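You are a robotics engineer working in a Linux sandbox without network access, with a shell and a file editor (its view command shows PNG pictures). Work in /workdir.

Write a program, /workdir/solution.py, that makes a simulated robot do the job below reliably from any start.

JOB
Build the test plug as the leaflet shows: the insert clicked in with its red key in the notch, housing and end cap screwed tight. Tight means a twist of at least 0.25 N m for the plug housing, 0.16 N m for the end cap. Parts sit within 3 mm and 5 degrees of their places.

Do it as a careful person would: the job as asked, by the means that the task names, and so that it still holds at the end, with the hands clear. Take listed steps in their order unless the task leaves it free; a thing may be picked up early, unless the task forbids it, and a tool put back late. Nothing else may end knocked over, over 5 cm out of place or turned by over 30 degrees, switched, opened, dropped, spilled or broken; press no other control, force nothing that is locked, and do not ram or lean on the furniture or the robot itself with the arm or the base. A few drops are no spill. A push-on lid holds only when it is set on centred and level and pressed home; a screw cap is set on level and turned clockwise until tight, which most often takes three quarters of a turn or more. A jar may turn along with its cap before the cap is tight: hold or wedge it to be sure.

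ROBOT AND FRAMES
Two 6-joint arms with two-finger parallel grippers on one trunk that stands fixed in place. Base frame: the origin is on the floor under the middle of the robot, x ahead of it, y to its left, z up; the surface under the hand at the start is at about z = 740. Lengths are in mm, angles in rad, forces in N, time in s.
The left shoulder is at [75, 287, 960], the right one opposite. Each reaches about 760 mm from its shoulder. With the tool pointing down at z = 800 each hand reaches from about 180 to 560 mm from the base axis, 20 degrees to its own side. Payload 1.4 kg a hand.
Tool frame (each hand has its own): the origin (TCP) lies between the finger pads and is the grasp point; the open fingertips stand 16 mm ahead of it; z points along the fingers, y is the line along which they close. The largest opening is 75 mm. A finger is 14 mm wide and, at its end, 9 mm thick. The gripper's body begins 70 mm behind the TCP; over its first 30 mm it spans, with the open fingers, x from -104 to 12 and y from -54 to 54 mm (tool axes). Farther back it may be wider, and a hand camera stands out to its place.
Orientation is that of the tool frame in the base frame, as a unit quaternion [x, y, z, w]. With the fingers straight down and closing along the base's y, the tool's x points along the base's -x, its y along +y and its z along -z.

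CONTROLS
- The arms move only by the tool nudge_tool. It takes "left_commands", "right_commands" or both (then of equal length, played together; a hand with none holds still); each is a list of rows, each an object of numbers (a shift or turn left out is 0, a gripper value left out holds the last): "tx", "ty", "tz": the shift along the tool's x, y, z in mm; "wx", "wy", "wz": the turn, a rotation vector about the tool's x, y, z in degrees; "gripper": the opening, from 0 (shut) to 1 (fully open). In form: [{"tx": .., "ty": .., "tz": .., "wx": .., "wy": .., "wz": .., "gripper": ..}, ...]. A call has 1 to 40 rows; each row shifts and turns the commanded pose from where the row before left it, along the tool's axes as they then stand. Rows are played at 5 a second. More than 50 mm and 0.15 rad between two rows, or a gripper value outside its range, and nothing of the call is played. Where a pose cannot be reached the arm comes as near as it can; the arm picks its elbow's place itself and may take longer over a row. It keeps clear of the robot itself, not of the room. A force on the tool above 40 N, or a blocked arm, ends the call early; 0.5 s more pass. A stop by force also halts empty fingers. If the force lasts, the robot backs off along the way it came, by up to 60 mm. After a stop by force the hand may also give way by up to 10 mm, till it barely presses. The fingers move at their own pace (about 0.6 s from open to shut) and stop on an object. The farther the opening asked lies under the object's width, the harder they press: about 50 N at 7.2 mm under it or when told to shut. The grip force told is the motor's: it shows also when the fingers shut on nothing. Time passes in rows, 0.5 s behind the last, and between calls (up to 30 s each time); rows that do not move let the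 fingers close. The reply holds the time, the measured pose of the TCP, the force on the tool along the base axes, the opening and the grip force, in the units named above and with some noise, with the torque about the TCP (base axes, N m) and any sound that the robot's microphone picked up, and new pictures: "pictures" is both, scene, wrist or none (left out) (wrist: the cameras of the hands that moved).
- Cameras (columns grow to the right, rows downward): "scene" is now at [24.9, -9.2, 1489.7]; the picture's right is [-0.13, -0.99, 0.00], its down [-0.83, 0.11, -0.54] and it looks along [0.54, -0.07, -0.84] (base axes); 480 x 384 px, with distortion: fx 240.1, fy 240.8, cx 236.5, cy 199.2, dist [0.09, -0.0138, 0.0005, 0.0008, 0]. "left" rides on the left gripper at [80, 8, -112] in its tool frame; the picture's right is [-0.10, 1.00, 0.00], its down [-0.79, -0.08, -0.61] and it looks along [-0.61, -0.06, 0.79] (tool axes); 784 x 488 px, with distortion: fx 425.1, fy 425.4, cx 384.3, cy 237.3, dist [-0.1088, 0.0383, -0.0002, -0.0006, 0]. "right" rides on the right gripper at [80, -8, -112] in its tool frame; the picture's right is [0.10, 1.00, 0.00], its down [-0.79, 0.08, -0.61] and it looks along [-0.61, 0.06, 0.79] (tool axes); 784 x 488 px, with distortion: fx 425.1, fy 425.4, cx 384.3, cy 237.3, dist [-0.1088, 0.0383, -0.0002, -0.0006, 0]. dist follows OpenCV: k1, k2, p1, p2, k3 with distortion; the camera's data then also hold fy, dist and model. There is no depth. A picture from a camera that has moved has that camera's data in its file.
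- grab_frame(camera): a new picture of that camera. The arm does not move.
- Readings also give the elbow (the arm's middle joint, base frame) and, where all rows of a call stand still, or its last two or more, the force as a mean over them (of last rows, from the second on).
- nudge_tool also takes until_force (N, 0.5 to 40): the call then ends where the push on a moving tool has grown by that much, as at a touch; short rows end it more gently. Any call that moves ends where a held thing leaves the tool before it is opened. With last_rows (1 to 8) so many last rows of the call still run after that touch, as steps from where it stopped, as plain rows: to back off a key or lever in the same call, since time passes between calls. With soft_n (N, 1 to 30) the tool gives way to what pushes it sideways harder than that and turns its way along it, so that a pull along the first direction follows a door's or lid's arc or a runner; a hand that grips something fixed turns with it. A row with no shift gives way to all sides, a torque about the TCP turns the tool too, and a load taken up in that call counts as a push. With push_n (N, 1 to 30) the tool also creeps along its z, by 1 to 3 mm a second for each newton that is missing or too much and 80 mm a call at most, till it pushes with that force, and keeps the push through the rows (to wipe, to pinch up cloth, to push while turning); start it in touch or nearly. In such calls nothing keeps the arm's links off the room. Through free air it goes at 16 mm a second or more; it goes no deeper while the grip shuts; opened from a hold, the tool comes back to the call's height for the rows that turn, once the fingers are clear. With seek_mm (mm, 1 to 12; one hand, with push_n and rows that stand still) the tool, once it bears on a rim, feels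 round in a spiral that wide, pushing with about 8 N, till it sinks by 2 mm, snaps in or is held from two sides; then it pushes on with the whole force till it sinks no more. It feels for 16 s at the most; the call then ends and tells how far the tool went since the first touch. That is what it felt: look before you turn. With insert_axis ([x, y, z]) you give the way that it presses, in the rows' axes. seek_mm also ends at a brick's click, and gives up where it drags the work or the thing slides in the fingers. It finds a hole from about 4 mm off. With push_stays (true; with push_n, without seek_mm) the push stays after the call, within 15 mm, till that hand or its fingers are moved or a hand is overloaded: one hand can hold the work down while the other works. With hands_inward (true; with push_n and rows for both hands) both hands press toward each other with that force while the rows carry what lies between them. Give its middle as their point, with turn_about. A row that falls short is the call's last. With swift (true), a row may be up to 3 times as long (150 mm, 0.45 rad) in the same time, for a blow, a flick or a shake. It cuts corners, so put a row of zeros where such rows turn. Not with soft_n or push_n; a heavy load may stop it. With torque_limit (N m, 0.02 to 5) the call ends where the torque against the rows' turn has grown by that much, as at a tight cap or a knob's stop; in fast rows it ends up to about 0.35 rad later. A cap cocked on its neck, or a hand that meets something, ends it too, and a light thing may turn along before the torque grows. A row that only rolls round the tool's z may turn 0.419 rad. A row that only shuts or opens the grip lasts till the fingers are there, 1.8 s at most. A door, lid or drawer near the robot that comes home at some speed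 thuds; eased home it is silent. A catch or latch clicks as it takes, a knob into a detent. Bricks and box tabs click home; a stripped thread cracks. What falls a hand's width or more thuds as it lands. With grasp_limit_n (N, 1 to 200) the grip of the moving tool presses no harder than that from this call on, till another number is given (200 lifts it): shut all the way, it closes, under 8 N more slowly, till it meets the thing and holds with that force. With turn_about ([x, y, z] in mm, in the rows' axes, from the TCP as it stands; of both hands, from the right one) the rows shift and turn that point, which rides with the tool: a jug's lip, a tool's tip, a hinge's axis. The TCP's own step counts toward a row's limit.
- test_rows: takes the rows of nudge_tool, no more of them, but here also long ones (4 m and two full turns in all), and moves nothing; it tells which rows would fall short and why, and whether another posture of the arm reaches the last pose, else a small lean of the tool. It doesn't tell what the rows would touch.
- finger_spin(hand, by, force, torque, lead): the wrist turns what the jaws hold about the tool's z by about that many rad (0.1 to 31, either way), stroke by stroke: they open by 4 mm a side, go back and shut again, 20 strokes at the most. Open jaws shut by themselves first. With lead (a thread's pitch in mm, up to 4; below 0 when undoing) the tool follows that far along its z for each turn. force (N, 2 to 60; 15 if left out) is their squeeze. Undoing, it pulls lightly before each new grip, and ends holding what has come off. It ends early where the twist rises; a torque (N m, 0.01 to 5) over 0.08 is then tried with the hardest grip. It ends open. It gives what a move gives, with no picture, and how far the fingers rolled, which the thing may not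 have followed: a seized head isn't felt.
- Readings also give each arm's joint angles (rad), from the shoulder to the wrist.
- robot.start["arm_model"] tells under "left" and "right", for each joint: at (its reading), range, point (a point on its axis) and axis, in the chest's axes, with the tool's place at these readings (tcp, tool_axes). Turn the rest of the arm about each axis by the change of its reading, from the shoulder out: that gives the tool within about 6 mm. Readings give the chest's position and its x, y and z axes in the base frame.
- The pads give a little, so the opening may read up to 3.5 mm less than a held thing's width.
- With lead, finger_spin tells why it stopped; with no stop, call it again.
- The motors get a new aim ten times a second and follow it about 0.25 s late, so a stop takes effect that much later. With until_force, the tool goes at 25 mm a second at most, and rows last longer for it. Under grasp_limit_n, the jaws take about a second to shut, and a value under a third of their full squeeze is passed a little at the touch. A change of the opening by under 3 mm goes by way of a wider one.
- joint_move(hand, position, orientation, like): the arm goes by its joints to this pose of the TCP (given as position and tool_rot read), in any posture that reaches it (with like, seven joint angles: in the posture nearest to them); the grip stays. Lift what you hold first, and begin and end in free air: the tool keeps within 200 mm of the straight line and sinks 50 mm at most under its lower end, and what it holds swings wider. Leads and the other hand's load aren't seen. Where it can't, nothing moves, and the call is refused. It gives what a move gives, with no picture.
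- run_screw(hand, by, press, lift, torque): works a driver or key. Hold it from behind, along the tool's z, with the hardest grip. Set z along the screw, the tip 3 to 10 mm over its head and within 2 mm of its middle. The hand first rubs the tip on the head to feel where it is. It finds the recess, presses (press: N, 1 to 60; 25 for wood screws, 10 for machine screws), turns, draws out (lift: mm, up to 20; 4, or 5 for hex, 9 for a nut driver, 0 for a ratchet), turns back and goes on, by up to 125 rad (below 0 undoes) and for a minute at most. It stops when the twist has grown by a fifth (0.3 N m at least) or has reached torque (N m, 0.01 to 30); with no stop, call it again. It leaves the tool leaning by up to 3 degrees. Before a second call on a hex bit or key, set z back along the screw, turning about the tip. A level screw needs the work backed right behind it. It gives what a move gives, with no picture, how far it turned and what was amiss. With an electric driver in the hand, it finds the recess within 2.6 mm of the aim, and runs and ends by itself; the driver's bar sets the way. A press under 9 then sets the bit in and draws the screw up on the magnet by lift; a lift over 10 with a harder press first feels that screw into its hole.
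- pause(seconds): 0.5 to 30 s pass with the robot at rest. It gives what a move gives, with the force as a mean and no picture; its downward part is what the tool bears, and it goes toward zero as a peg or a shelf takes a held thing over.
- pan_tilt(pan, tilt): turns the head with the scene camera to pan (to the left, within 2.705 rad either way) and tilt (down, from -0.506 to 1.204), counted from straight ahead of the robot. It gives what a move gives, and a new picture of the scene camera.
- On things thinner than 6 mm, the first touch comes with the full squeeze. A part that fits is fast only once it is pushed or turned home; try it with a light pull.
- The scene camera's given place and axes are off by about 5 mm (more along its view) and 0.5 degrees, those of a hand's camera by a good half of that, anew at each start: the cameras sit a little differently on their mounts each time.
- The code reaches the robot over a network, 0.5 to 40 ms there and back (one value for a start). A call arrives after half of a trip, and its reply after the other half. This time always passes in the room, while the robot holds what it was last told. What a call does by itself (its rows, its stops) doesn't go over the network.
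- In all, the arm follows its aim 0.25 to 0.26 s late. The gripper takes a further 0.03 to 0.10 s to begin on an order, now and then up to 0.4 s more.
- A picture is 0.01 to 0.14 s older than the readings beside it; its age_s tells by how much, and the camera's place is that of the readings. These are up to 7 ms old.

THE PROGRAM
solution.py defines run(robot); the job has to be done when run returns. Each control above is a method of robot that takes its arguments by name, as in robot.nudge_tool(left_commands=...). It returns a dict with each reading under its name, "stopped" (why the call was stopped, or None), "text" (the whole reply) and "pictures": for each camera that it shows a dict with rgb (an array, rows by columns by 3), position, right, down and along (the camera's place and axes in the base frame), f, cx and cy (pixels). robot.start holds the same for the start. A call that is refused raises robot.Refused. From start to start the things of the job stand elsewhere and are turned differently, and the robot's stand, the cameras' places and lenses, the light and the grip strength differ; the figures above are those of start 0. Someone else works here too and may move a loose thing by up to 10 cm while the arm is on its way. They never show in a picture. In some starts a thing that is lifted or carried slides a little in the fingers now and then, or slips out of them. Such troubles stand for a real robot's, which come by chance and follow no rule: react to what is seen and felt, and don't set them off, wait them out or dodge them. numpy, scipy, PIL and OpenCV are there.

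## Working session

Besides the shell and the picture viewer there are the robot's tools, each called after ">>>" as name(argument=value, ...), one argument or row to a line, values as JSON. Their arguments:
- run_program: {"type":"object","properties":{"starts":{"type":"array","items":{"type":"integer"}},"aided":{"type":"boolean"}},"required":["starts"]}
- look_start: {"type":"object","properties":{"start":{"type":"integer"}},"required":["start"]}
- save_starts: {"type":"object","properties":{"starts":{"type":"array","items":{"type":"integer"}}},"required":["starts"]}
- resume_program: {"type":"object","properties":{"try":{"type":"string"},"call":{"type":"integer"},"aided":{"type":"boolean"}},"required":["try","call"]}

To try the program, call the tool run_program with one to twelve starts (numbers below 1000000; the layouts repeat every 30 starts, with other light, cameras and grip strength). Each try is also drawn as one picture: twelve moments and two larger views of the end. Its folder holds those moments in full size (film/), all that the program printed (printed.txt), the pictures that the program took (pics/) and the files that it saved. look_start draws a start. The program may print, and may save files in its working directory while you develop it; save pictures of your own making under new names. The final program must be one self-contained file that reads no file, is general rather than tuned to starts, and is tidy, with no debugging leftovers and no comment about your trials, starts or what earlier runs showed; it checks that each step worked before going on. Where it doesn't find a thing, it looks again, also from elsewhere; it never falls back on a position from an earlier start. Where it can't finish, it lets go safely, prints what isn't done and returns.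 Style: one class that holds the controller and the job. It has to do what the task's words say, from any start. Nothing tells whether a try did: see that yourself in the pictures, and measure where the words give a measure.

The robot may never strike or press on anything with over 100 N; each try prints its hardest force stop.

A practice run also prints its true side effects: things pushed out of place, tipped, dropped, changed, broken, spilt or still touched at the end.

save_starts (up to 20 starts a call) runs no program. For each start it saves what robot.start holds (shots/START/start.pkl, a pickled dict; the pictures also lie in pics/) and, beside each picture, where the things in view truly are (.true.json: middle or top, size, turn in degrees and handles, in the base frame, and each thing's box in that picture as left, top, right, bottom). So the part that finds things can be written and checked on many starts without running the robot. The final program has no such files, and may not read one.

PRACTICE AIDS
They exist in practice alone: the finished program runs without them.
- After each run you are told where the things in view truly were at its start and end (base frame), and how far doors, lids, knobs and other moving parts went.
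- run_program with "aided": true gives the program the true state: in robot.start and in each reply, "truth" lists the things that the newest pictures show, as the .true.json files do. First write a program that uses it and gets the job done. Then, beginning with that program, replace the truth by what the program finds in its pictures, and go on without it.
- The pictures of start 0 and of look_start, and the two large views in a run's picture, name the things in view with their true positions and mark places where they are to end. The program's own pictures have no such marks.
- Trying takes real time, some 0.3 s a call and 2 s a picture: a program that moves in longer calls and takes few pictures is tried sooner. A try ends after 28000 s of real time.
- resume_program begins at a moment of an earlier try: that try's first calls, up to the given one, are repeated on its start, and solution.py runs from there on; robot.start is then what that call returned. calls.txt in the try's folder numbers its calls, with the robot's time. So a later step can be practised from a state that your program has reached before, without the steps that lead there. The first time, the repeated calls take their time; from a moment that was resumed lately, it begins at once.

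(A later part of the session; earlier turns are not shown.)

```bash
cd /workdir; wc -l dev/*.py | tail -40; ls runs | tail -5
```

```text
    12 dev/plant.py
    22 dev/plant2.py
    16 dev/plant3.py
    20 dev/plant4.py
    17 dev/probe.py
    11 dev/prof.py
    13 dev/pv.py
    29 dev/ringcal.py
    54 dev/room.py
    16 dev/rv.py
  1708 dev/safety_1.py
   182 dev/scene.py
    52 dev/shape.py
    23 dev/sm.py
     4 dev/st.py
     2 dev/stub.py
    15 dev/summ.py
    15 dev/t036.py
     8 dev/t1.py
    14 dev/t143.py
    14 dev/t2.py
    20 dev/tcap.py
    21 dev/tcap2.py
    17 dev/tcap3.py
    14 dev/tfall.py
    37 dev/tfix.py
    19 dev/tnear.py
    29 dev/tplan.py
    19 dev/tscene.py
    12 dev/tscene2.py
    12 dev/tscene3.py
   457 dev/vis.py
   376 dev/vis_old.py
   400 dev/vis_v1.py
   440 dev/vis_v2.py
    20 dev/x_cap.py
    29 dev/x_drop.py
    23 dev/x_ring.py
    13 dev/z1.py
 11444 total
052_start145
052_start146
052_start147
052_start148
052_start149
```

```bash
cd /workdir; cat dev/ctl.py | sed -n 1,420p
```

```text
import itertools
from room import *

HANDS = ("left", "right")
MOUNTS = {"left": frame((79.92, 7.87, -112.06), (-0.496, -0.5474, 1.6015)),
          "right": frame((80.08, -7.96, -111.48), (-0.5335, -0.4835, 1.4155))}
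FOLDED = np.array([-1.0, -0.25, 1.75, 1.25, 1.57, 0.0])
SLOP = np.array([0.016, 0.025, 0.038, 0.028, 0.022, 0.022])
BODY = [block(frame(), 182, 430, 0, 910)] + [block(frame((60, y, 0)), 0, 0, 0, 1000, 90) for y in (-300, 300)]
WIDE = 75.0
PITCH = 1.5
BEYOND = 3.0
HOVER = 27.0


# For each part, in the leaflet's order. It is held at grip above its foot, with the fingertips no lower than tips.
# The other heights are those of its foot in the fixture's frame: it is lined up at the gate to within play, has gone on
# when it is below past, and is let go at rest. A fit shows it if it beats score.
PARTS = {
    "ring": SimpleNamespace(grip=5.2, tips=-10.5, gate=78.0, play=0.9, past=71.4, rest=65.5, score=0.42, torque=0),
    "insert": SimpleNamespace(grip=34.5, tips=23.7, gate=78.0, play=0.7, past=66.0, rest=57.5, score=0.45, torque=0),
    "sleeve": SimpleNamespace(grip=13.0, tips=0.0, gate=102.0, play=0.45, past=90.7, rest=87.7, score=0.63, torque=0),
    "housing": SimpleNamespace(grip=24.0, tips=0.0, gate=114.0, play=0.9, past=71.4, rest=69.4, score=0.63, torque=0.5),
    "cap": SimpleNamespace(grip=12.0, tips=0.0, gate=130.0, play=0.8, past=122.0, rest=118.0, score=0.5, torque=0.4),
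}


def grasps(name):
    """Tool poses in a part's frame, by azimuth and tilt, that hold it across its axis."""
    height = PARTS[name].grip + {"ring": 3 * (np.cos(TILTS) - 1), "insert": 5 * np.minimum(np.abs(TILTS), 0.45)}.get(name, 0)
    return raised(pointing(AZIMUTHS[:, None], TILTS), height) @ frame((0, 0, -10))


def width_of(name):
    return 2 * SIZES[name][0]


def fingertips(name):
    return hand_balls(width_of(name))[:8, :3]


def upright(pose):
    """The pose turned by the shortest way till its z points up."""
    lean = np.cross(pose[:3, 2], UP)
    return frame(pose[:3, 3], unit(lean) * np.arccos(np.clip(pose[2, 2], -1, 1))) @ frame(rotvec=turn_of(pose))


def sits(pose, height):
    """Whether a pose in the fixture's frame is on its axis, upright, and at this height."""
    return pose is not None and np.linalg.norm(pose[:3, 3] - height * UP) < 2.4 and pose[2, 2] > np.cos(0.07)


def eased(length, last):
    """Marks from 0 to length, at most 1 apart, that gather speed and slow down again to steps of last."""
    for count in itertools.count(1):
        index = np.minimum(np.arange(count), 30)
        steps = np.minimum(last * np.minimum(2.0 ** index, 1.3 ** index[::-1]), 1)
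        if steps.sum() >= length:
            return np.r_[0, np.cumsum(steps)] * length / steps.sum()


def rows_along(arm, path, pace, finish):
    """Rows that lead through a list of true joint angles, by at most pace (mm) each and by finish at the end."""
    fine = np.vstack([np.linspace(a, b, 8, endpoint=False) for a, b in zip(path, path[1:])] + [path[-1]])
    poses = chain(arm, fine)[0]
    gaps = gap_between(poses[:-1], poses[1:])
    length = np.r_[0, np.cumsum(np.maximum(np.linalg.norm(gaps[:, :3], axis=1) / pace,
                                           np.linalg.norm(gaps[:, 3:], axis=1) / min(0.135, pace / 100)) + 1e-9)]
    marks = eased(length[-1], finish / pace)
    poses = chain(arm, np.stack([np.interp(marks, length, angles) for angles in (fine - arm.errors).T], axis=1))[0]
    steps = inverse(poses[:-1]) @ poses[1:]
    return [dict(zip(("tx", "ty", "tz", "wx", "wy", "wz"), row.tolist()))
            for row in np.hstack([steps[:, :3, 3], np.degrees(turn_of(steps))])]


def partway(start, end, part):
    """The poses at a part (or parts) of the straight way from one pose to another."""
    step = np.asarray(part)[..., None] * gap_between(start, end)
    return frame(start[:3, 3] + step[..., :3], step[..., 3:]) @ frame(rotvec=turn_of(start))


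def cheapest(cost):
    return np.unravel_index(np.argmin(cost), cost.shape)


class PlugBuilder:
    """Builds the test plug. Steps that go wrong raise RuntimeError, and are then tried again from a new look."""

    def __init__(self, robot):
        self.robot, self.reading = robot, robot.start
        chest = frame_of_axes(self.reading["chest position"], self.reading["chest axes"])
        self.arms = {hand: make_arm(self.reading["arm_model"][hand], chest) for hand in HANDS}
        for hand, arm in self.arms.items():
            arm.mount = find_mount(make_view(self.reading["pictures"][hand]), MOUNTS[hand], self.opening(hand))
            arm.sightings, arm.slack, arm.acquainted = [], np.eye(4), False
        self.bench = None
        self.built, self.loose, self.known, self.shunned = {}, {}, {}, {}
        self.todo, self.hand, self.held, self.astray, self.clicked = list(PARTS), HANDS[0], None, None, False
        self.random, self.setbacks = np.random.default_rng(0), 0

    # Moving

    def opening(self, hand):
        return self.reading[hand + "_gripper_width"]

    def joints(self, hand):
        """The arm's true joint angles, from the finer reading of the tool's pose."""
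        arm, scale = self.arms[hand], np.array([1, 1, 1, 100, 100, 100])
        read = frame(self.reading[hand + "_position"], Rotation.from_quat(self.reading[hand + "_tool_rot"]).as_rotvec())
        joints = np.array(self.reading[hand + "_joint angles"])[arm.used]
        tools, _, motion = chain(arm, joints[None])
        motion = motion[0] * scale
        return joints + arm.errors + np.linalg.solve(motion @ motion.T + 400 * np.eye(6),
                                                     motion @ (gap_between(tools[0], read) * scale))

    def tool(self, hand):
        arm = self.arms[hand]
        return chain(arm, self.joints(hand)[None])[0][0] @ arm.slack

    def send(self, hand, rows, **options):
        for first in range(0, len(rows), 40):
            self.reading = self.robot.nudge_tool(**{hand + "_commands": rows[first:first + 40]}, **options)
            text = self.reading["text"]
            if "snap" in text or "pop" in text:
                self.clicked = text.rfind("snap") > text.rfind("pop")
            if self.held and self.opening(hand) < width_of(self.held.name) - 7:
                name, self.held = self.held.name, None
                if np.linalg.norm((self.tool(hand) - self.bench.fixture)[:2, 3]) < 110:
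                    self.astray = name
                raise RuntimeError(f"the {name} slipped out of the fingers")
            if "out of reach" in text:
                raise RuntimeError(f"the {hand} arm fell short")
            if self.reading["stopped"]:
                if "torque_limit" in options and "torque" in self.reading["stopped"]:
                    return
                raise RuntimeError(f"the {hand} arm was stopped: {self.reading['stopped']}")

    def follow(self, hand, path, pace=40.0, finish=4.0, opening=None, rest=0, **options):
        """Moves through a list of true joint angles."""
        rows = rows_along(self.arms[hand], np.vstack([self.joints(hand), path]), pace, finish)
        if opening is not None:
            rows[0]["gripper"] = min(opening / WIDE, 1.0)
        self.send(hand, rows + [{}] * rest, **options)

    def line(self, hand, goal, start=None):
        """Joint angles along the straight way to a pose, as far as the arm can follow it, and whether it can."""
        arm, seed = self.arms[hand], self.joints(hand) if start is None else start
        here = chain(arm, seed[None])[0][0]
        gap = gap_between(here, goal)
        count = 2 + int(max(np.linalg.norm(gap[:3]) / 15, np.linalg.norm(gap[3:]) / 0.1))
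        path, reached = solve(arm, partway(here, goal, np.linspace(0, 1, count)[1:]), seed, 0.01)
        return path, reached.all()

    def glide(self, hand, goal, pace=8.0):
        path, reached = self.line(hand, goal @ inverse(self.arms[hand].slack))
        if not reached:
            raise RuntimeError(f"the {hand} arm does not reach")
        self.follow(hand, path, pace, 0.8)

    def swoop(self, hand, goal, senses=None, slop=SLOP):
        """Comes to a pose slowly from above.

        The joints stick, so each comes in the sense in which it will turn next, as the tool goes on down, and in the
        same sense every time. Returns these senses.
        """
        arm, here = self.arms[hand], self.joints(hand)
        (above, there), reached = solve(arm, raised(goal @ inverse(arm.slack), [15, 0]), here, 0.01)
        if not reached.all():
            raise RuntimeError(f"the {hand} arm does not reach")
        senses = np.where(there > above, 1, -1) if senses is None else senses
        back = there - senses * np.maximum(senses * (there - above), slop)
        self.send(hand, rows_along(arm, [here, back], 7, 3) + rows_along(arm, [back, above, there], 3, 0.5) + [{}])
        return senses

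    def settle(self, hand, goal, tolerance=1.5, tries=4):
        """Makes up for what the soft joints have left of the way to a pose."""
        for _ in range(tries):
            gap, nearer = gap_between(self.tool(hand), goal), partway(self.tool(hand), goal, 0.9)
            if np.linalg.norm(gap * (0.7, 0.7, 1, 30, 30, 30)) < tolerance:
                return
            if gap[2] > 0.7 * tolerance:
                self.swoop(hand, nearer, slop=0)
            else:
                self.glide(hand, nearer, 3)

    def lift(self, hand, height, pace=12.0):
        goal = raised(self.tool(hand) @ inverse(self.arms[hand].slack), height)
        self.follow(hand, self.line(hand, goal)[0], pace, pace / 3)

    def grip(self, hand, opening):
        self.send(hand, [{"gripper": min(opening / WIDE, 1.0)}, {}])

    def shut(self, hand, name):
        """Shuts the fingers on a part; on the ring slowly, since it rolls over easily."""
        openings = np.arange(self.opening(hand) - 3, width_of(name) - 8, -2.0) if name == "ring" else []
        self.send(hand, [{"gripper": float(opening / WIDE)} for opening in [*openings, 0]] + [{}])
        if abs(self.opening(hand) + 1.5 - width_of(name)) > 3.5:
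            raise RuntimeError(f"the fingers missed the {name}")

    def drums(self):
        """The plug's shape, with room on top for a part that may have caught there."""
        drums = plug_drums(self.built)
        return drums + [(21, drums[-1][1] + 55)] * bool(self.astray and self.astray not in self.known)

    def obstacles(self, without=None):
        """What stands on the bench. The fixture counts as high as it is built, unless the hand is to work on it."""
        bench = self.bench
        things = BODY + [block(bench.leaflet @ frame(rotvec=(0, -SHEET_LEAN, 0)) @ frame((-55, 0, 0)), 59, 216, -60, 303),
                         block(bench.leaflet @ frame((-130, 0, 0)), 65, 216, 0, 100),
                         block(bench.fixture, 31, 37, 0, BLOCK + 1), block(bench.fixture, 41, 30, 0, 27)]
        things += [block(bench.board @ frame((0, side * 740, 0)), 500, 300, 0, 120) for side in (-1, 1)]
        if without != "plug":
            things += [block(bench.fixture, 0, 0, 0, top, radius + 1) for radius, top in self.drums()]
        for name, pose in self.loose.items():
            if name != without:
                sure = pose is self.known.get(name)
                radius, height = SIZES["housing" if name == "sleeve" and not sure else name]
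                doubt = 1 if sure else 6
                things.append(block(pose, 0, 0, -doubt, height + doubt, radius + doubt))
        return things

    def ground(self):
        """The bench, the fixture's plate and its bolts, the peg board and the rails across its middle."""
        board = self.bench.board
        rails = frame((self.known["ring"] - board)[:3, 3] * (1, 1, 0)) @ board if self.on_rails("ring") else board
        return [block(frame(), 2000, 2000, 0, TABLE), block(board, BOARD[0], BOARD[1], -50, BOARD[2]),
                block(rails, 31, 15, 0, RAILS + 3), block(self.bench.fixture, 52, 67, -50, PLATE + 2)
                ] + [block(self.bench.fixture @ frame(bolt), 0, 0, 0, 16, 9) for bolt in grid_of((-38, 38), (-53, 53), [0])]

    def room(self, hand, joints, balls, obstacles):
        """For rows of joint angles: how far the hand (or other balls) and the forearm stay from the obstacles."""
        poses, places, _ = chain(self.arms[hand], joints)
        forearm = places[:, 3:4] + np.array([0, 0.25, 0.5, 0.75])[:, None] * (places[:, 2:3] - places[:, 3:4])
        points = np.float32(np.concatenate([apply(poses, balls[:, :3]), forearm], axis=1))
        return (clearance(points, obstacles) - np.r_[balls[:, 3], [52] * 4]).min(axis=1)

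    def travel(self, hand, goal, opening=None):
        """Goes to joint angles by the lowest way that keeps clear of everything. A part is carried low and slowly."""
        arm, start = self.arms[hand], self.joints(hand)
        balls, floor, dip = hand_balls(max(self.opening(hand), opening or 0)), [block(frame(), 2000, 2000, 0, TABLE + 45)], 0
        if self.held:
            balls = np.vstack([balls, np.pad(hull_of(self.held.name, self.held.pose)[::3], ((0, 0), (0, 1)))])
            floor, dip = self.ground(), 6
        rises, ways = 14.0 * np.arange(-dip, 16), []
        up, down = (solve(arm, raised(chain(arm, joints[None])[0][0], rises), joints, 0.01)[0] for joints in (start, goal))
        up[dip], down[dip] = start, goal
        stages = np.linspace(0, 1, 5 + int(np.linalg.norm((goal - start) * (30, 30, 25, 15, 15, 10))))
        for fold in (0, 0.3, 0.6, 1):
            grid = np.linspace(up, down, len(stages))
            grid[..., 1:] += (FOLDED[1:] - grid[..., 1:]) * fold * np.minimum(1, 1.3 * np.sin(np.pi * stages))[:, None, None]
            gaps, heights = (self.room(hand, grid.reshape(-1, 6), balls, some).reshape(len(stages), -1) for some in (self.obstacles(), floor))
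            cost = 1 + np.maximum(heights, 0) / (30 if self.held else 300) + (np.maximum(30 - np.minimum(gaps, heights + 5), 0) / 4) ** 2
            way = cheapest_way(cost, dip)
            ways.append((gaps.ravel()[way].min() - min(gaps[0, dip] - 15, gaps[-1, dip] - 15, 0), grid.reshape(-1, 6)[way]))
            if ways[-1][0] > 12:
                break
        gap, way = max(ways, key=lambda way: way[0])
        if gap < 3:
            raise RuntimeError(f"there is no clear way for the {hand} arm")
        arm.slack = np.eye(4)
        self.follow(hand, way, 20 if self.held else 40, opening=opening, rest=1)

    def travel_to(self, hand, pose, opening=None):
        joints, reached = solve(self.arms[hand], pose[None], margin=0.02)
        if not reached[0]:
            raise RuntimeError(f"the {hand} arm does not reach")
        self.travel(hand, joints[0], opening)

    def park(self, hand):
        """Folds the arm away to its side, out of the head camera's view."""
        joints = self.joints(hand)
        if np.abs(joints - FOLDED).max() < 0.2:
            return
        if self.bench is None:
            self.follow(hand, [np.r_[joints[0], FOLDED[1:]], FOLDED])
        else:
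            self.travel(hand, FOLDED)

    def engage(self, hand):
        """Clears the other arm away and gets this one ready for work."""
        self.park(HANDS[hand == HANDS[0]])
        self.hand = hand
        if not self.arms[hand].acquainted:
            self.acquaint(hand)

    def strain(self, poses, opening, obstacles, lift=30):
        """A cost for each hand and tool pose: infinite where the arm cannot work there, higher where room is short."""
        flat, balls = poses.reshape(-1, 4, 4), hand_balls(opening)
        cost = np.full((len(HANDS), len(flat)), np.inf)
        for row, (hand, arm) in zip(cost, self.arms.items()):
            outward = flat[:, :3, 3] - arm.points[0]
            index = np.flatnonzero((np.linalg.norm(outward, axis=1) < 780) & (flat[:, 2, 2] < -0.56))
            joints, reached = solve(arm, flat[index], margin=0.1)
            index, joints = index[reached], joints[reached]
            if len(index):
                spare = [solve(arm, frame(further * unit(outward[index] * (1, 1, 0)) + lift * UP) @ flat[index], joints, 0.04)[1]
                         for further in (3, 18)]
                gap, height, body = (self.room(hand, joints, balls, some) for some in (obstacles, self.ground(), BODY))
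                gap = np.minimum(gap, body - 10)
                tight = np.minimum(joints - arm.low - arm.errors, arm.high + arm.errors - joints).min(axis=1)
                row[index] = np.where(spare[0] & (gap > 0) & (height > -3), 3 * ~spare[1] + 6 * share(gap, 14, 0) ** 2
                                      + 4 * share(height, 4, -3) + share(tight, 0.3, 0.1), np.inf)
        cost += self.random.uniform(0, min(self.setbacks, 3), cost.shape)
        return cost.reshape((len(HANDS),) + poses.shape[:-2])

    # Looking

    def look(self, hand):
        arm = self.arms[hand]
        view = make_view(self.robot.grab_frame(camera=hand)["pictures"][hand])
        view.pose = self.tool(hand) @ arm.mount
        hide_gripper(view, arm.mount, self.opening(hand))
        return view

    def look_from_head(self):
        for hand in (self.hand,) + HANDS:
            self.park(hand)
        view = make_view(self.robot.grab_frame(camera="scene")["pictures"]["scene"])
        view.pose[:3, 3] += self.bench.shift if self.bench else 0
        return view

    def find_bench(self):
        """Finds the peg board, the fixture, the leaflet and the bench's edge, turning the head if need be."""
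        for pan in (None, 0.0, -0.5, 0.5, -0.25, 0.25):
            if pan is not None:
                self.robot.pan_tilt(pan=pan, tilt=1.0)
            view = self.look_from_head()
            board, board_rating = find_board(view)
            fixture, fixture_rating = find_fixture(view, board @ frame((190, 0, FOOT)), (130, 260, np.pi), (8, 8, 0.13))
            leaflet, leaflet_rating = find_leaflet(view, board)
            if board_rating > 0.7 and fixture_rating > 0.72 and leaflet_rating > 0.2:
                self.bench = SimpleNamespace(board=board, fixture=fixture, leaflet=leaflet, shift=np.zeros(3),
                                             brink=find_brink(view, board, fixture)[0], first=fixture)
                return
        raise RuntimeError("the fixture and its peg board were not found")

    def note_spots(self, view):
        """Takes the places of the loose parts from a picture; a known pose is kept where it agrees."""
        hide_scenery(view, self.bench.fixture, self.bench.leaflet, max(top for _, top in self.drums()))
        names = [name for name in PARTS if name not in self.built]
        for name, (pose, rating) in find_spots(view, self.bench, names, self.shunned, self.known).items():
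            if name in self.known and np.linalg.norm((middle_of(name, self.known[name]) - pose[:3, 3])[:2]) < 30:
                self.loose[name] = self.known[name]
            elif rating > 0.06:
                self.loose[name] = pose

    def blindness(self, poses, target, without=None):
        """A cost for each tool pose, higher where something stands between the hand's camera and a point."""
        eyes = (poses @ MOUNTS["left"])[..., None, :3, 3]
        points = np.float32(target + np.linspace(0.3, 0.9, 9)[:, None] * (eyes - target))
        return 4 * share(clearance(points, self.obstacles(without)).min(axis=-1), 15, 0)

    def viewpoints(self, target, distance, used):
        """Tool poses from which a hand's camera sees a point, and a cost for each hand and pose, higher near used ones."""
        tilts = np.radians([0, 12, 25, 38])[:, None]
        sight = apply(MOUNTS["left"], distance * unit([0, -0.12, 1])) * (1, 0, 1)
        poses = frame(target) @ pointing(AZIMUTHS, tilts) @ frame(-sight)
        cost = self.strain(poses, WIDE, [(pose, half + 8, radius) for pose, half, radius in self.obstacles()], 0)
        for pose in used:
            cost += 5 * share(np.linalg.norm(turn_of(poses @ inverse(pose)), axis=-1), 1.3, 0)
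        return poses, cost + 3 * tilts + self.blindness(poses, target)

    def view_place(self, target, distance, used=()):
        """A picture of a point, from the hand that gets to it best."""
        poses, cost = self.viewpoints(target, distance, used)
        cost[HANDS.index(self.hand)] -= 1
        if np.isinf(cost.min()):
            return None
        best = cheapest(cost)
        self.engage(HANDS[best[0]])
        self.travel_to(self.hand, poses[best[1:]], WIDE)
        return self.look(self.hand)

    def built_but(self, name):
        return {other: z for other, z in self.built.items() if other != name}

    def refit(self, view, name, pose, span, shift, rise, lean):
        """Fits a part near a pose that is known to within a shift and a rise (mm), and a lean (rad)."""
        outline = outline_at_fixture(name, inverse(self.bench.fixture) @ pose, self.built_but(name))
        result = snap(view, outline, pose, span, (shift, shift, rise, lean, lean, lean), SIZES[name][1] / 2, 1 + int(span > 4))
        if name == "insert":
            result.pose = find_spin(view, result.pose)
        return result

    def sight_fixture(self, hand, view, wide=False, without=None):
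        """Fits the fixture in a hand's picture, and so learns where the hand truly is."""
        arm, guess = self.arms[hand], self.bench.fixture

        def outline(eye):
            return fixture_outline(eye, self.built_but(without))

        if wide:
            guess = find_fixture(view, guess, (55, 55, 0.2), (4, 4, 0.05))[0]
            fits = [snap(view, outline, guess @ frame(rotvec=turn * UP), 9, (15, 15, 15, 0.08, 0.08, 0.08), RIM) for turn in (0, np.pi)]
        else:
            fits = [snap(view, outline, guess, 9, (5, 5, 5, 0.02, 0.02, 0.02), RIM, 1)]
            if fits[0].score < 0.72:
                fits.append(snap(view, outline, guess, 14, (12, 12, 12, 0.05, 0.05, 0.05), RIM, 3))
        best = max(fits, key=lambda result: result.merit)
        self.trace("fixture", view, best, outline)
        if best.score < 0.5 or best.share < 0.2:
            return False
        if wide and best is fits[1]:
            self.bench.fixture = self.bench.fixture @ frame(rotvec=np.pi * UP)
            self.bench.first = self.bench.first @ frame(rotvec=np.pi * UP)
        seen, joints = inverse(best.pose) @ self.tool(hand), self.joints(hand) - arm.errors
        if best.share > 0.6 and all(np.abs(joints - earlier).max() > 0.25 for earlier, _ in arm.sightings):
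            arm.sightings.append((joints, seen))
            self.calibrate()
        arm.slack = inverse(chain(arm, self.joints(hand)[None])[0][0]) @ self.bench.fixture @ seen
        view.pose = self.tool(hand) @ arm.mount
        return True

    def calibrate(self):
        """Finds the errors of the joints' readings and the fixture's place that agree best with all sightings."""
        bench = self.bench

        def misfit(values):
            fixture = frame(values[12:15]) @ bench.first @ frame(rotvec=values[15] * UP)
            gaps = [gap_between(chain(arm, np.array([joints for joints, _ in arm.sightings]) + errors)[0],
```

```bash
cd /workdir; cat dev/ctl.py | sed -n 420,760p
```

```text
            gaps = [gap_between(chain(arm, np.array([joints for joints, _ in arm.sightings]) + errors)[0],
                                fixture @ np.array([seen for _, seen in arm.sightings])) / (1.2, 1.2, 1.2, 0.006, 0.006, 0.006)
                    for arm, errors in zip(self.arms.values(), (values[:6], values[6:12])) if arm.sightings]
            return np.r_[np.vstack(gaps).ravel(), values / np.r_[[0.02, 0.02, 0.02, 0.04, 0.04, 0.04] * 2, 8, 8, 1, 0.03]]

        values = least_squares(misfit, np.zeros(16), loss="soft_l1", f_scale=2, x_scale="jac").x
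        for arm, errors in zip(self.arms.values(), (values[:6], values[6:12])):
            arm.errors = errors
        move = frame(np.r_[values[12:14], 0] - bench.shift)
        bench.board, bench.leaflet, bench.brink = move @ bench.board, move @ bench.leaflet, move @ bench.brink
        for pose in {id(pose): pose for pose in [*self.loose.values(), *self.known.values()]}.values():
            pose[:] = move @ pose
        bench.fixture = frame(values[12:15]) @ bench.first @ frame(rotvec=values[15] * UP)
        bench.shift = np.r_[values[12:14], 0]

    def acquaint(self, hand):
        """Looks at the fixture from several sides, till the errors of this arm are known."""
        arm, visited = self.arms[hand], []
        while len(arm.sightings) < 3 and len(visited) < 6:
            poses, cost = self.viewpoints(apply(self.bench.fixture, (0, 0, BLOCK)), 250 + 25 * (len(visited) // 3), visited)
            cost = cost[HANDS.index(hand)]
            if np.isinf(cost.min()):
                break
            visited.append(poses[cheapest(cost)])
            self.travel_to(hand, visited[-1], WIDE)
            self.sight_fixture(hand, self.look(hand), wide=True)
        arm.acquainted = True

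    def support(self, name, place):
        """The height of what a part at this place rests on."""
        x, y = np.abs(apply(inverse(self.bench.board), place)[:2])
        if name == "ring" and x < 25 and y < 18:
            return TABLE + RAILS
        return TABLE + BOARD[2] * (x < BOARD[0] and y < BOARD[1])

    def on_rails(self, name):
        return name in self.known and self.support(name, self.known[name][:3, 3]) == TABLE + RAILS

    def note(self, name, pose):
        """Keeps a part's pose, set down on what it rests on."""
        level = pose[2, 2] > np.cos(0.07)
        pose = upright(pose) if level else pose
        floor = self.support(name, middle_of(name, pose)) if level or abs(pose[2, 2]) < 0.05 else TABLE + 1
        self.loose[name] = self.known[name] = raised(pose, floor - hull_of(name, pose)[:, 2].min())

    def identify(self, view, name, place):
        """The best fit of a part near a place. If the other grey part stands there, that is noted and left out."""
        result, twin = recognise(view, name, place, 42), TWINS.get(name)
        self.trace("examine", view, {name: result})
        if twin and twin not in self.built:
            other = recognise(view, twin, place, 42)
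            self.trace("twin", view, {twin: other})
            if other.merit > max(result.merit, PARTS[twin].score):
                self.note(twin, other.pose)
                hide(view, hull_of(twin, inverse(view.pose) @ other.pose), 3)
                result = recognise(view, name, place, 42)
                self.trace("again", view, {name: result})
        return result

    def examine(self, name):
        """Looks closely at the place where a part is thought to be. Returns whether it is there."""
        spot = middle_of(name, self.loose[name])
        place, used = spot.copy(), []
        for _ in range(2):
            place[2] = self.support(name, place)
            view = self.view_place(place + 15 * UP, 215, used)
            if view is None:
                break
            result = self.identify(view, name, place + (1 if place[2] == TABLE else -1) * UP)
            if (np.abs(apply(inverse(self.bench.fixture), middle_of(name, result.pose))[:2]) < (55, 70)).all():
                break
            if result.merit > PARTS[name].score:
                self.note(name, result.pose)
                return True
            if result.merit < PARTS[name].score - 0.12:
                break
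            place, used = (place + middle_of(name, result.pose)) / 2, [self.tool(self.hand)]
        self.shunned.setdefault(name, []).append(spot)
        if self.known.get(name) is self.loose.pop(name):
            del self.known[name]
        elif name in self.known:
            self.loose[name] = self.known[name]
        return False

    def search_from_hands(self, name):
        """Looks over the bench from nearby, for a part that the head camera does not show."""
        for x, y in ((150, 130), (150, -130), (30, 220), (30, -220), (-40, 80), (-40, -80), (220, 0), (70, 0)):
            view = self.view_place(apply(self.bench.board, (x, y, 0)), 300)
            if view is not None:
                pose, rating = find_spots(view, self.bench, [name], self.shunned, {})[name]
                if rating > 0.25:
                    self.loose[name] = pose
                    if self.examine(name):
                        return True
        return False

    def locate(self, name):
        """Finds a part. The two grey parts are told apart first, since the tall one must not be overlooked."""
        for _ in range(5):
            self.note_spots(self.look_from_head())
            if all([self.examine(other) for other in TWINS if other != name and self.loose.get(other) is not self.known.get(other)]):
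                if name not in self.loose:
                    break
                if self.examine(name):
                    return
        if not (name in self.loose and self.examine(name) or self.search_from_hands(name)):
            self.shunned.pop(name, None)
            self.astray = name
            raise RuntimeError(f"the {name} was not found")

    # Fetching

    def mating_cost(self, name):
        """For each hand and grasp, the cost of setting the part on with it."""
        part = PARTS[name]
        cost = self.strain(self.bench.fixture @ frame(part.rest * UP) @ grasps(name), width_of(name) + 14,
                           self.obstacles("plug"), part.gate + 12 - part.rest)
        cost += np.where((TILTS > -0.3) & (TILTS < 0.55), 6 * np.abs(TILTS), np.inf)
        if name == "insert":
            return cost + 2 * share(np.cos(AZIMUTHS), -0.7, 0.3)[:, None]
        return np.broadcast_to(cost.min(axis=1, keepdims=True), cost.shape)

    def free_spots(self, name):
        """Clear places on the bench round the fixture, the nearest first and well apart."""
        fixture, steps = self.bench.fixture[:3, 3], np.arange(-240, 241, 15.0)
        places = grid_of(steps, steps, [0]) + (*fixture[:2], TABLE)
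        gap = clearance(np.float32(places + 3 * UP), self.obstacles(name) + self.ground()[1:])
        places = places[(gap > 30 + SIZES[name][0]) & (apply(inverse(self.bench.brink), places)[:, 0] < -60)]
        spots = []
        for place in places[np.argsort(np.linalg.norm(places - fixture, axis=1))]:
            if all(np.linalg.norm(place - other) > 70 for other in spots):
                spots.append(place)
        return spots[:10]

    def plan(self, name, aside):
        """The hand, the grasp and, if the part is to go aside or needs another grasp, where to put it down. Or None."""
        pose, opening, obstacles = self.known[name], width_of(name) + 16, self.obstacles(name)
        poses = pose @ grasps(name)
        take = self.strain(poses, opening, obstacles, 15) + self.blindness(poses, middle_of(name, pose), name)
        take += 8 * np.abs(poses[..., 2, 1]) + 4 * (1 + poses[..., 2, 2])
        take += 25 * self.on_rails(name) * (poses[..., :3, 1] @ self.bench.board[:3, 0]) ** 2
        mate = self.mating_cost(name)
        best = cheapest(take + mate)
        plans = [(np.inf if aside else (take + mate)[best], best, None)]
        if plans[0][0] > 9 and np.isfinite(take).any():
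            plans += self.detours(name, take, mate)
        cost, (hand, azimuth, tilt), put = min(plans, key=lambda plan: plan[0])
        self.trace("plan", None, (name, cost, HANDS[hand], np.degrees(AZIMUTHS[azimuth]), np.degrees(TILTS[tilt]), put))
        return (HANDS[hand], poses[azimuth, tilt], put) if np.isfinite(cost) else None

    def detours(self, name, take, mate):
        """Plans that stand the part on a free spot or, failing that, lay it there so that it can be stood up next."""
        opening, obstacles, plans = width_of(name) + 16, self.obstacles(name), []
        holds, most = grasps(name), 9 if name == "ring" else 2
        for spot in self.free_spots(name):
            poses = frame(spot) @ holds
            stand = self.strain(poses, opening, obstacles, 15)
            for turn in range(len(AZIMUTHS)):
                then = 7 + (np.roll(stand, -turn, axis=1) + mate).min()
                for slop in range(-most, most + 1):
                    cost = take + np.roll(stand, (-turn, -slop), axis=(1, 2)) + 1.5 * abs(slop) + then
                    best = cheapest(cost)
                    plans.append((cost[best], best, np.roll(poses, (-turn, -slop), axis=(0, 1))[best[1:]]))
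        if np.isfinite([plan[0] for plan in plans]).any() or name == "ring":
            return plans
        for spot in self.free_spots(name)[:6]:
            for lying in resting_poses(name)[2][::3]:
                poses = frame(spot) @ lying @ holds[::len(AZIMUTHS) // 2]
                lie = self.strain(poses, opening, obstacles, 15)
                then = 20 + lie[..., np.abs(TILTS) < 0.95].min()
                for side in (0, 1):
                    for slop in range(-2, 3):
                        cost = take + np.roll(lie[:, side, None], -slop, axis=2) + 1.5 * abs(slop) + then
                        best = cheapest(cost)
                        plans.append((cost[best], best, np.roll(poses[side], -slop, axis=0)[best[2]]))
        return plans

    def pick(self, hand, name, goal):
        """Takes a part with the tool at about this pose, making sure on the way that it is still there."""
        pose = self.known[name].copy()
        self.travel_to(hand, raised(goal, 12) @ frame((0, 0, -35)), width_of(name) + 16)
        for span, back, least in ((18, 22, PARTS[name].score - 0.1), (5, 0, 0.35), (4, 0, 0.3)):
            view = self.look(hand)
            result = self.refit(view, name, pose, span, 0.5 * span + 1, 3, 0.04)
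            self.trace("pick " + name, view, {name: result})
            if result.merit < least:
                raise RuntimeError(f"the {name} is no longer where it was seen")
            move = frame(apply(result.pose, PARTS[name].grip * UP) - apply(pose, PARTS[name].grip * UP))
            pose, goal = move @ pose, move @ goal
            if span > 4:
                self.glide(hand, goal @ frame((0, 0, -back)))
        self.settle(hand, goal)
        self.shut(hand, name)
        held = inverse(self.tool(hand)) @ pose
        self.held = SimpleNamespace(name=name, pose=frame((0, -apply(held, PARTS[name].grip * UP)[1], 0)) @ held, score=1.0, tries=0)
        self.astray = None if self.astray == name else self.astray
        for notes in (self.loose, self.known, self.shunned):
            notes.pop(name, None)
        self.lift(hand, 25, 8)

    def release(self, hand):
        name, self.held = self.held.name, None
        self.grip(hand, width_of(name) + 14)

    def lowered(self, poses, floor=TABLE):
        """Tool poses moved up or down till the held part, or else a fingertip, is just on the floor."""
        points = np.vstack([hull_of(self.held.name, self.held.pose), fingertips(self.held.name) + UP])
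        return raised(poses, floor - apply(poses, points)[..., 2].min(axis=-1))

    def put_down(self, hand, goal):
        """Sets the held part down on the bench, with the tool turned as at this pose and over it."""
        name = self.held.name
        self.travel_to(hand, raised(goal, 25))
        self.sight_held(hand, self.look(hand))
        goal = self.lowered(goal, TABLE - 1.5)
        self.glide(hand, goal, 5)
        self.settle(hand, goal, 2.5, 2)
        self.loose[name] = self.tool(hand) @ self.held.pose
        self.release(hand)
        self.lift(hand, 35)

    def take(self, name, aside=False):
        """Picks a part up, and puts it down elsewhere if that is the plan. Returns whether a hand could get at it."""
        plan = self.plan(name, aside)
        if plan and not self.arms[plan[0]].acquainted:
            self.engage(plan[0])
            plan = self.plan(name, aside)
        if plan:
            hand, goal, put = plan
            self.engage(hand)
            self.pick(hand, name, goal)
            if put is not None:
                self.put_down(hand, put)
        return bool(plan)

    def make_room(self, name, within):
        """Sets aside the nearest other part within a distance of this one. Returns whether it did."""
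        gaps = {other: np.linalg.norm(middle_of(other, pose) - middle_of(name, self.known[name])) for other, pose in self.loose.items()}
        return any(other != name and gaps[other] < within and self.examine(other) and self.take(other, aside=True)
                   for other in sorted(gaps, key=gaps.get))

    def fetch(self, name):
        """Gets a part into a hand that can set it on."""
        if self.astray != name:
            self.locate(name)
        if self.setbacks > 2:
            self.make_room(name, 70)
        for _ in range(5):
            if not (self.take(name) or self.make_room(name, 150)):
                raise RuntimeError(f"neither hand can get at the {name}")
            if self.held:
                return
            if not self.examine(name):
                self.locate(name)
        raise RuntimeError(f"the {name} could not be brought to the fixture")

    # Building

    def sight_held(self, hand, view):
        """Fits the held part in a picture, and hides it there. A poorer fit than before starts a wider search."""
        held, tool = self.held, self.tool(hand)
        result = self.refit(view, held.name, tool @ held.pose, 2, 1.5, 1.5, 0.03)
        if result.merit < held.score - 0.12:
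            wide = self.refit(view, held.name, tool @ held.pose, 10, 5, 6, 0.15)
            result = wide if wide.merit > result.merit + 0.04 else result
        self.trace("held", view, {held.name: result})
        if result.merit > 0.4:
            held.pose, held.score = inverse(tool) @ result.pose, result.merit
        hide(view, hull_of(held.name, inverse(view.pose) @ tool @ held.pose), 3)

    def measure(self, hand):
        """The held part's pose in the fixture's frame, from a new picture."""
        view = self.look(hand)
        self.sight_held(hand, view)
        if not self.sight_fixture(hand, view):
            raise RuntimeError("the fixture does not show in the hand's picture")
        pose = inverse(self.bench.fixture) @ self.tool(hand) @ self.held.pose
        self.trace("measure", None, pose)
        return pose

    def line_up(self, hand, goal, pose, senses):
        """Brings the held part from one pose in the fixture's frame to another. Returns the pose reached, and senses."""
        name = self.held.name
        for gain in (1, 1, 0.7, 0.6, 0.6, 0.6, 0.6):
            move = self.bench.fixture @ partway(pose, goal, gain) @ inverse(self.bench.fixture @ pose)
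            senses = self.swoop(hand, move @ self.tool(hand), senses)
            pose = self.measure(hand)
            gap = gap_between(pose, goal)
            if gain < 1 and np.linalg.norm(gap[:3]) > 6:
                raise RuntimeError(f"the {name} could not be lined up")
            if (np.hypot(*gap[:2]) < PARTS[name].play and abs(gap[2]) < 3 and np.hypot(*gap[3:5]) < 0.03
                    and (name != "insert" or abs(gap[5]) < 0.025)):
                break
        return pose, senses

    def set_on(self, hand):
        """Lowers the held part into its place. Where it catches, it is lifted and lined up anew, a little aside."""
        name, part = self.held.name, PARTS[self.held.name]
        self.held.tries += 1
        spins = frame(rotvec=np.outer([0] if name == "insert" else AZIMUTHS, UP))
        poses = self.bench.fixture @ frame(part.rest * UP) @ spins @ inverse(self.held.pose)
        cost = self.strain(poses, width_of(name) + 14, self.obstacles("plug"), part.gate + 15 - part.rest)[HANDS.index(hand)]
        if np.isinf(cost.min()):
            raise RuntimeError(f"the {name} does not sit right in the fingers")
        best = np.argmin(cost + 0.3 * sum(np.minimum(np.roll(cost, step), 2) for step in (-1, 1, 2, 3)))
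        self.travel_to(hand, raised(poses[best], part.gate + 12 - part.rest))
        pose, senses, drift = self.measure(hand), None, np.zeros(3)
        if apply(inverse(self.held.pose), fingertips(name))[:, 2].min() < part.tips:
            self.held.tries += 1
            raise RuntimeError(f"the fingers reach too far down the {name}")
        ahead = unit(apply(inverse(self.bench.fixture) @ poses[best], (-1000, 0, 0)) * (1, 1, 0))
        for along, aside in ((0, 0), (0, 0), (1, 0), (-1, 0), (0, 0.8), (0, -0.8), (2, 0), (-2, 0)):
            place = part.gate * UP + 1.2 * part.play * (along * ahead + aside * np.cross(UP, ahead)) - drift
            start, senses = self.line_up(hand, frame(place) @ spins[best], pose, senses)
            stroke = start[2, 3] - part.rest + BEYOND
            self.lift(hand, -stroke, 2.5)
            pose = self.measure(hand)
            if pose[2, 3] > part.past and np.hypot(*pose[:2, 3]) < 2 * part.play:
                stroke += 8
                self.lift(hand, -8, 2.5)
                pose = self.measure(hand)
            if pose[2, 3] < part.past:
                return
            drift += 0.6 * (np.clip(pose[:3, 3] - start[:3, 3], -2 * part.play, 2 * part.play) * (1, 1, 0) - drift)
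            self.lift(hand, stroke + 15, 5)
            pose = raised(start, 15)
        raise RuntimeError(f"the {name} would not go on")

    def click_in(self, hand):
        """Presses the insert home, twisting it to and fro while its key rests on the rim. Returns the extra stroke."""
        pressed = 0.0
        for twist in np.radians([0, 4, -8, 12, -16, 20, -24, 28, -32, 36]):
            if twist:
                self.swing(hand, twist, pace=2)
            self.lift(hand, -7 * (pressed < 10), 3)
            pressed += 7 * (pressed < 10)
            if self.clicked or self.measure(hand)[2, 3] < 54:
                break
        else:
            raise RuntimeError("the insert's key did not find the notch")
        while not self.clicked and pressed < 45:
```

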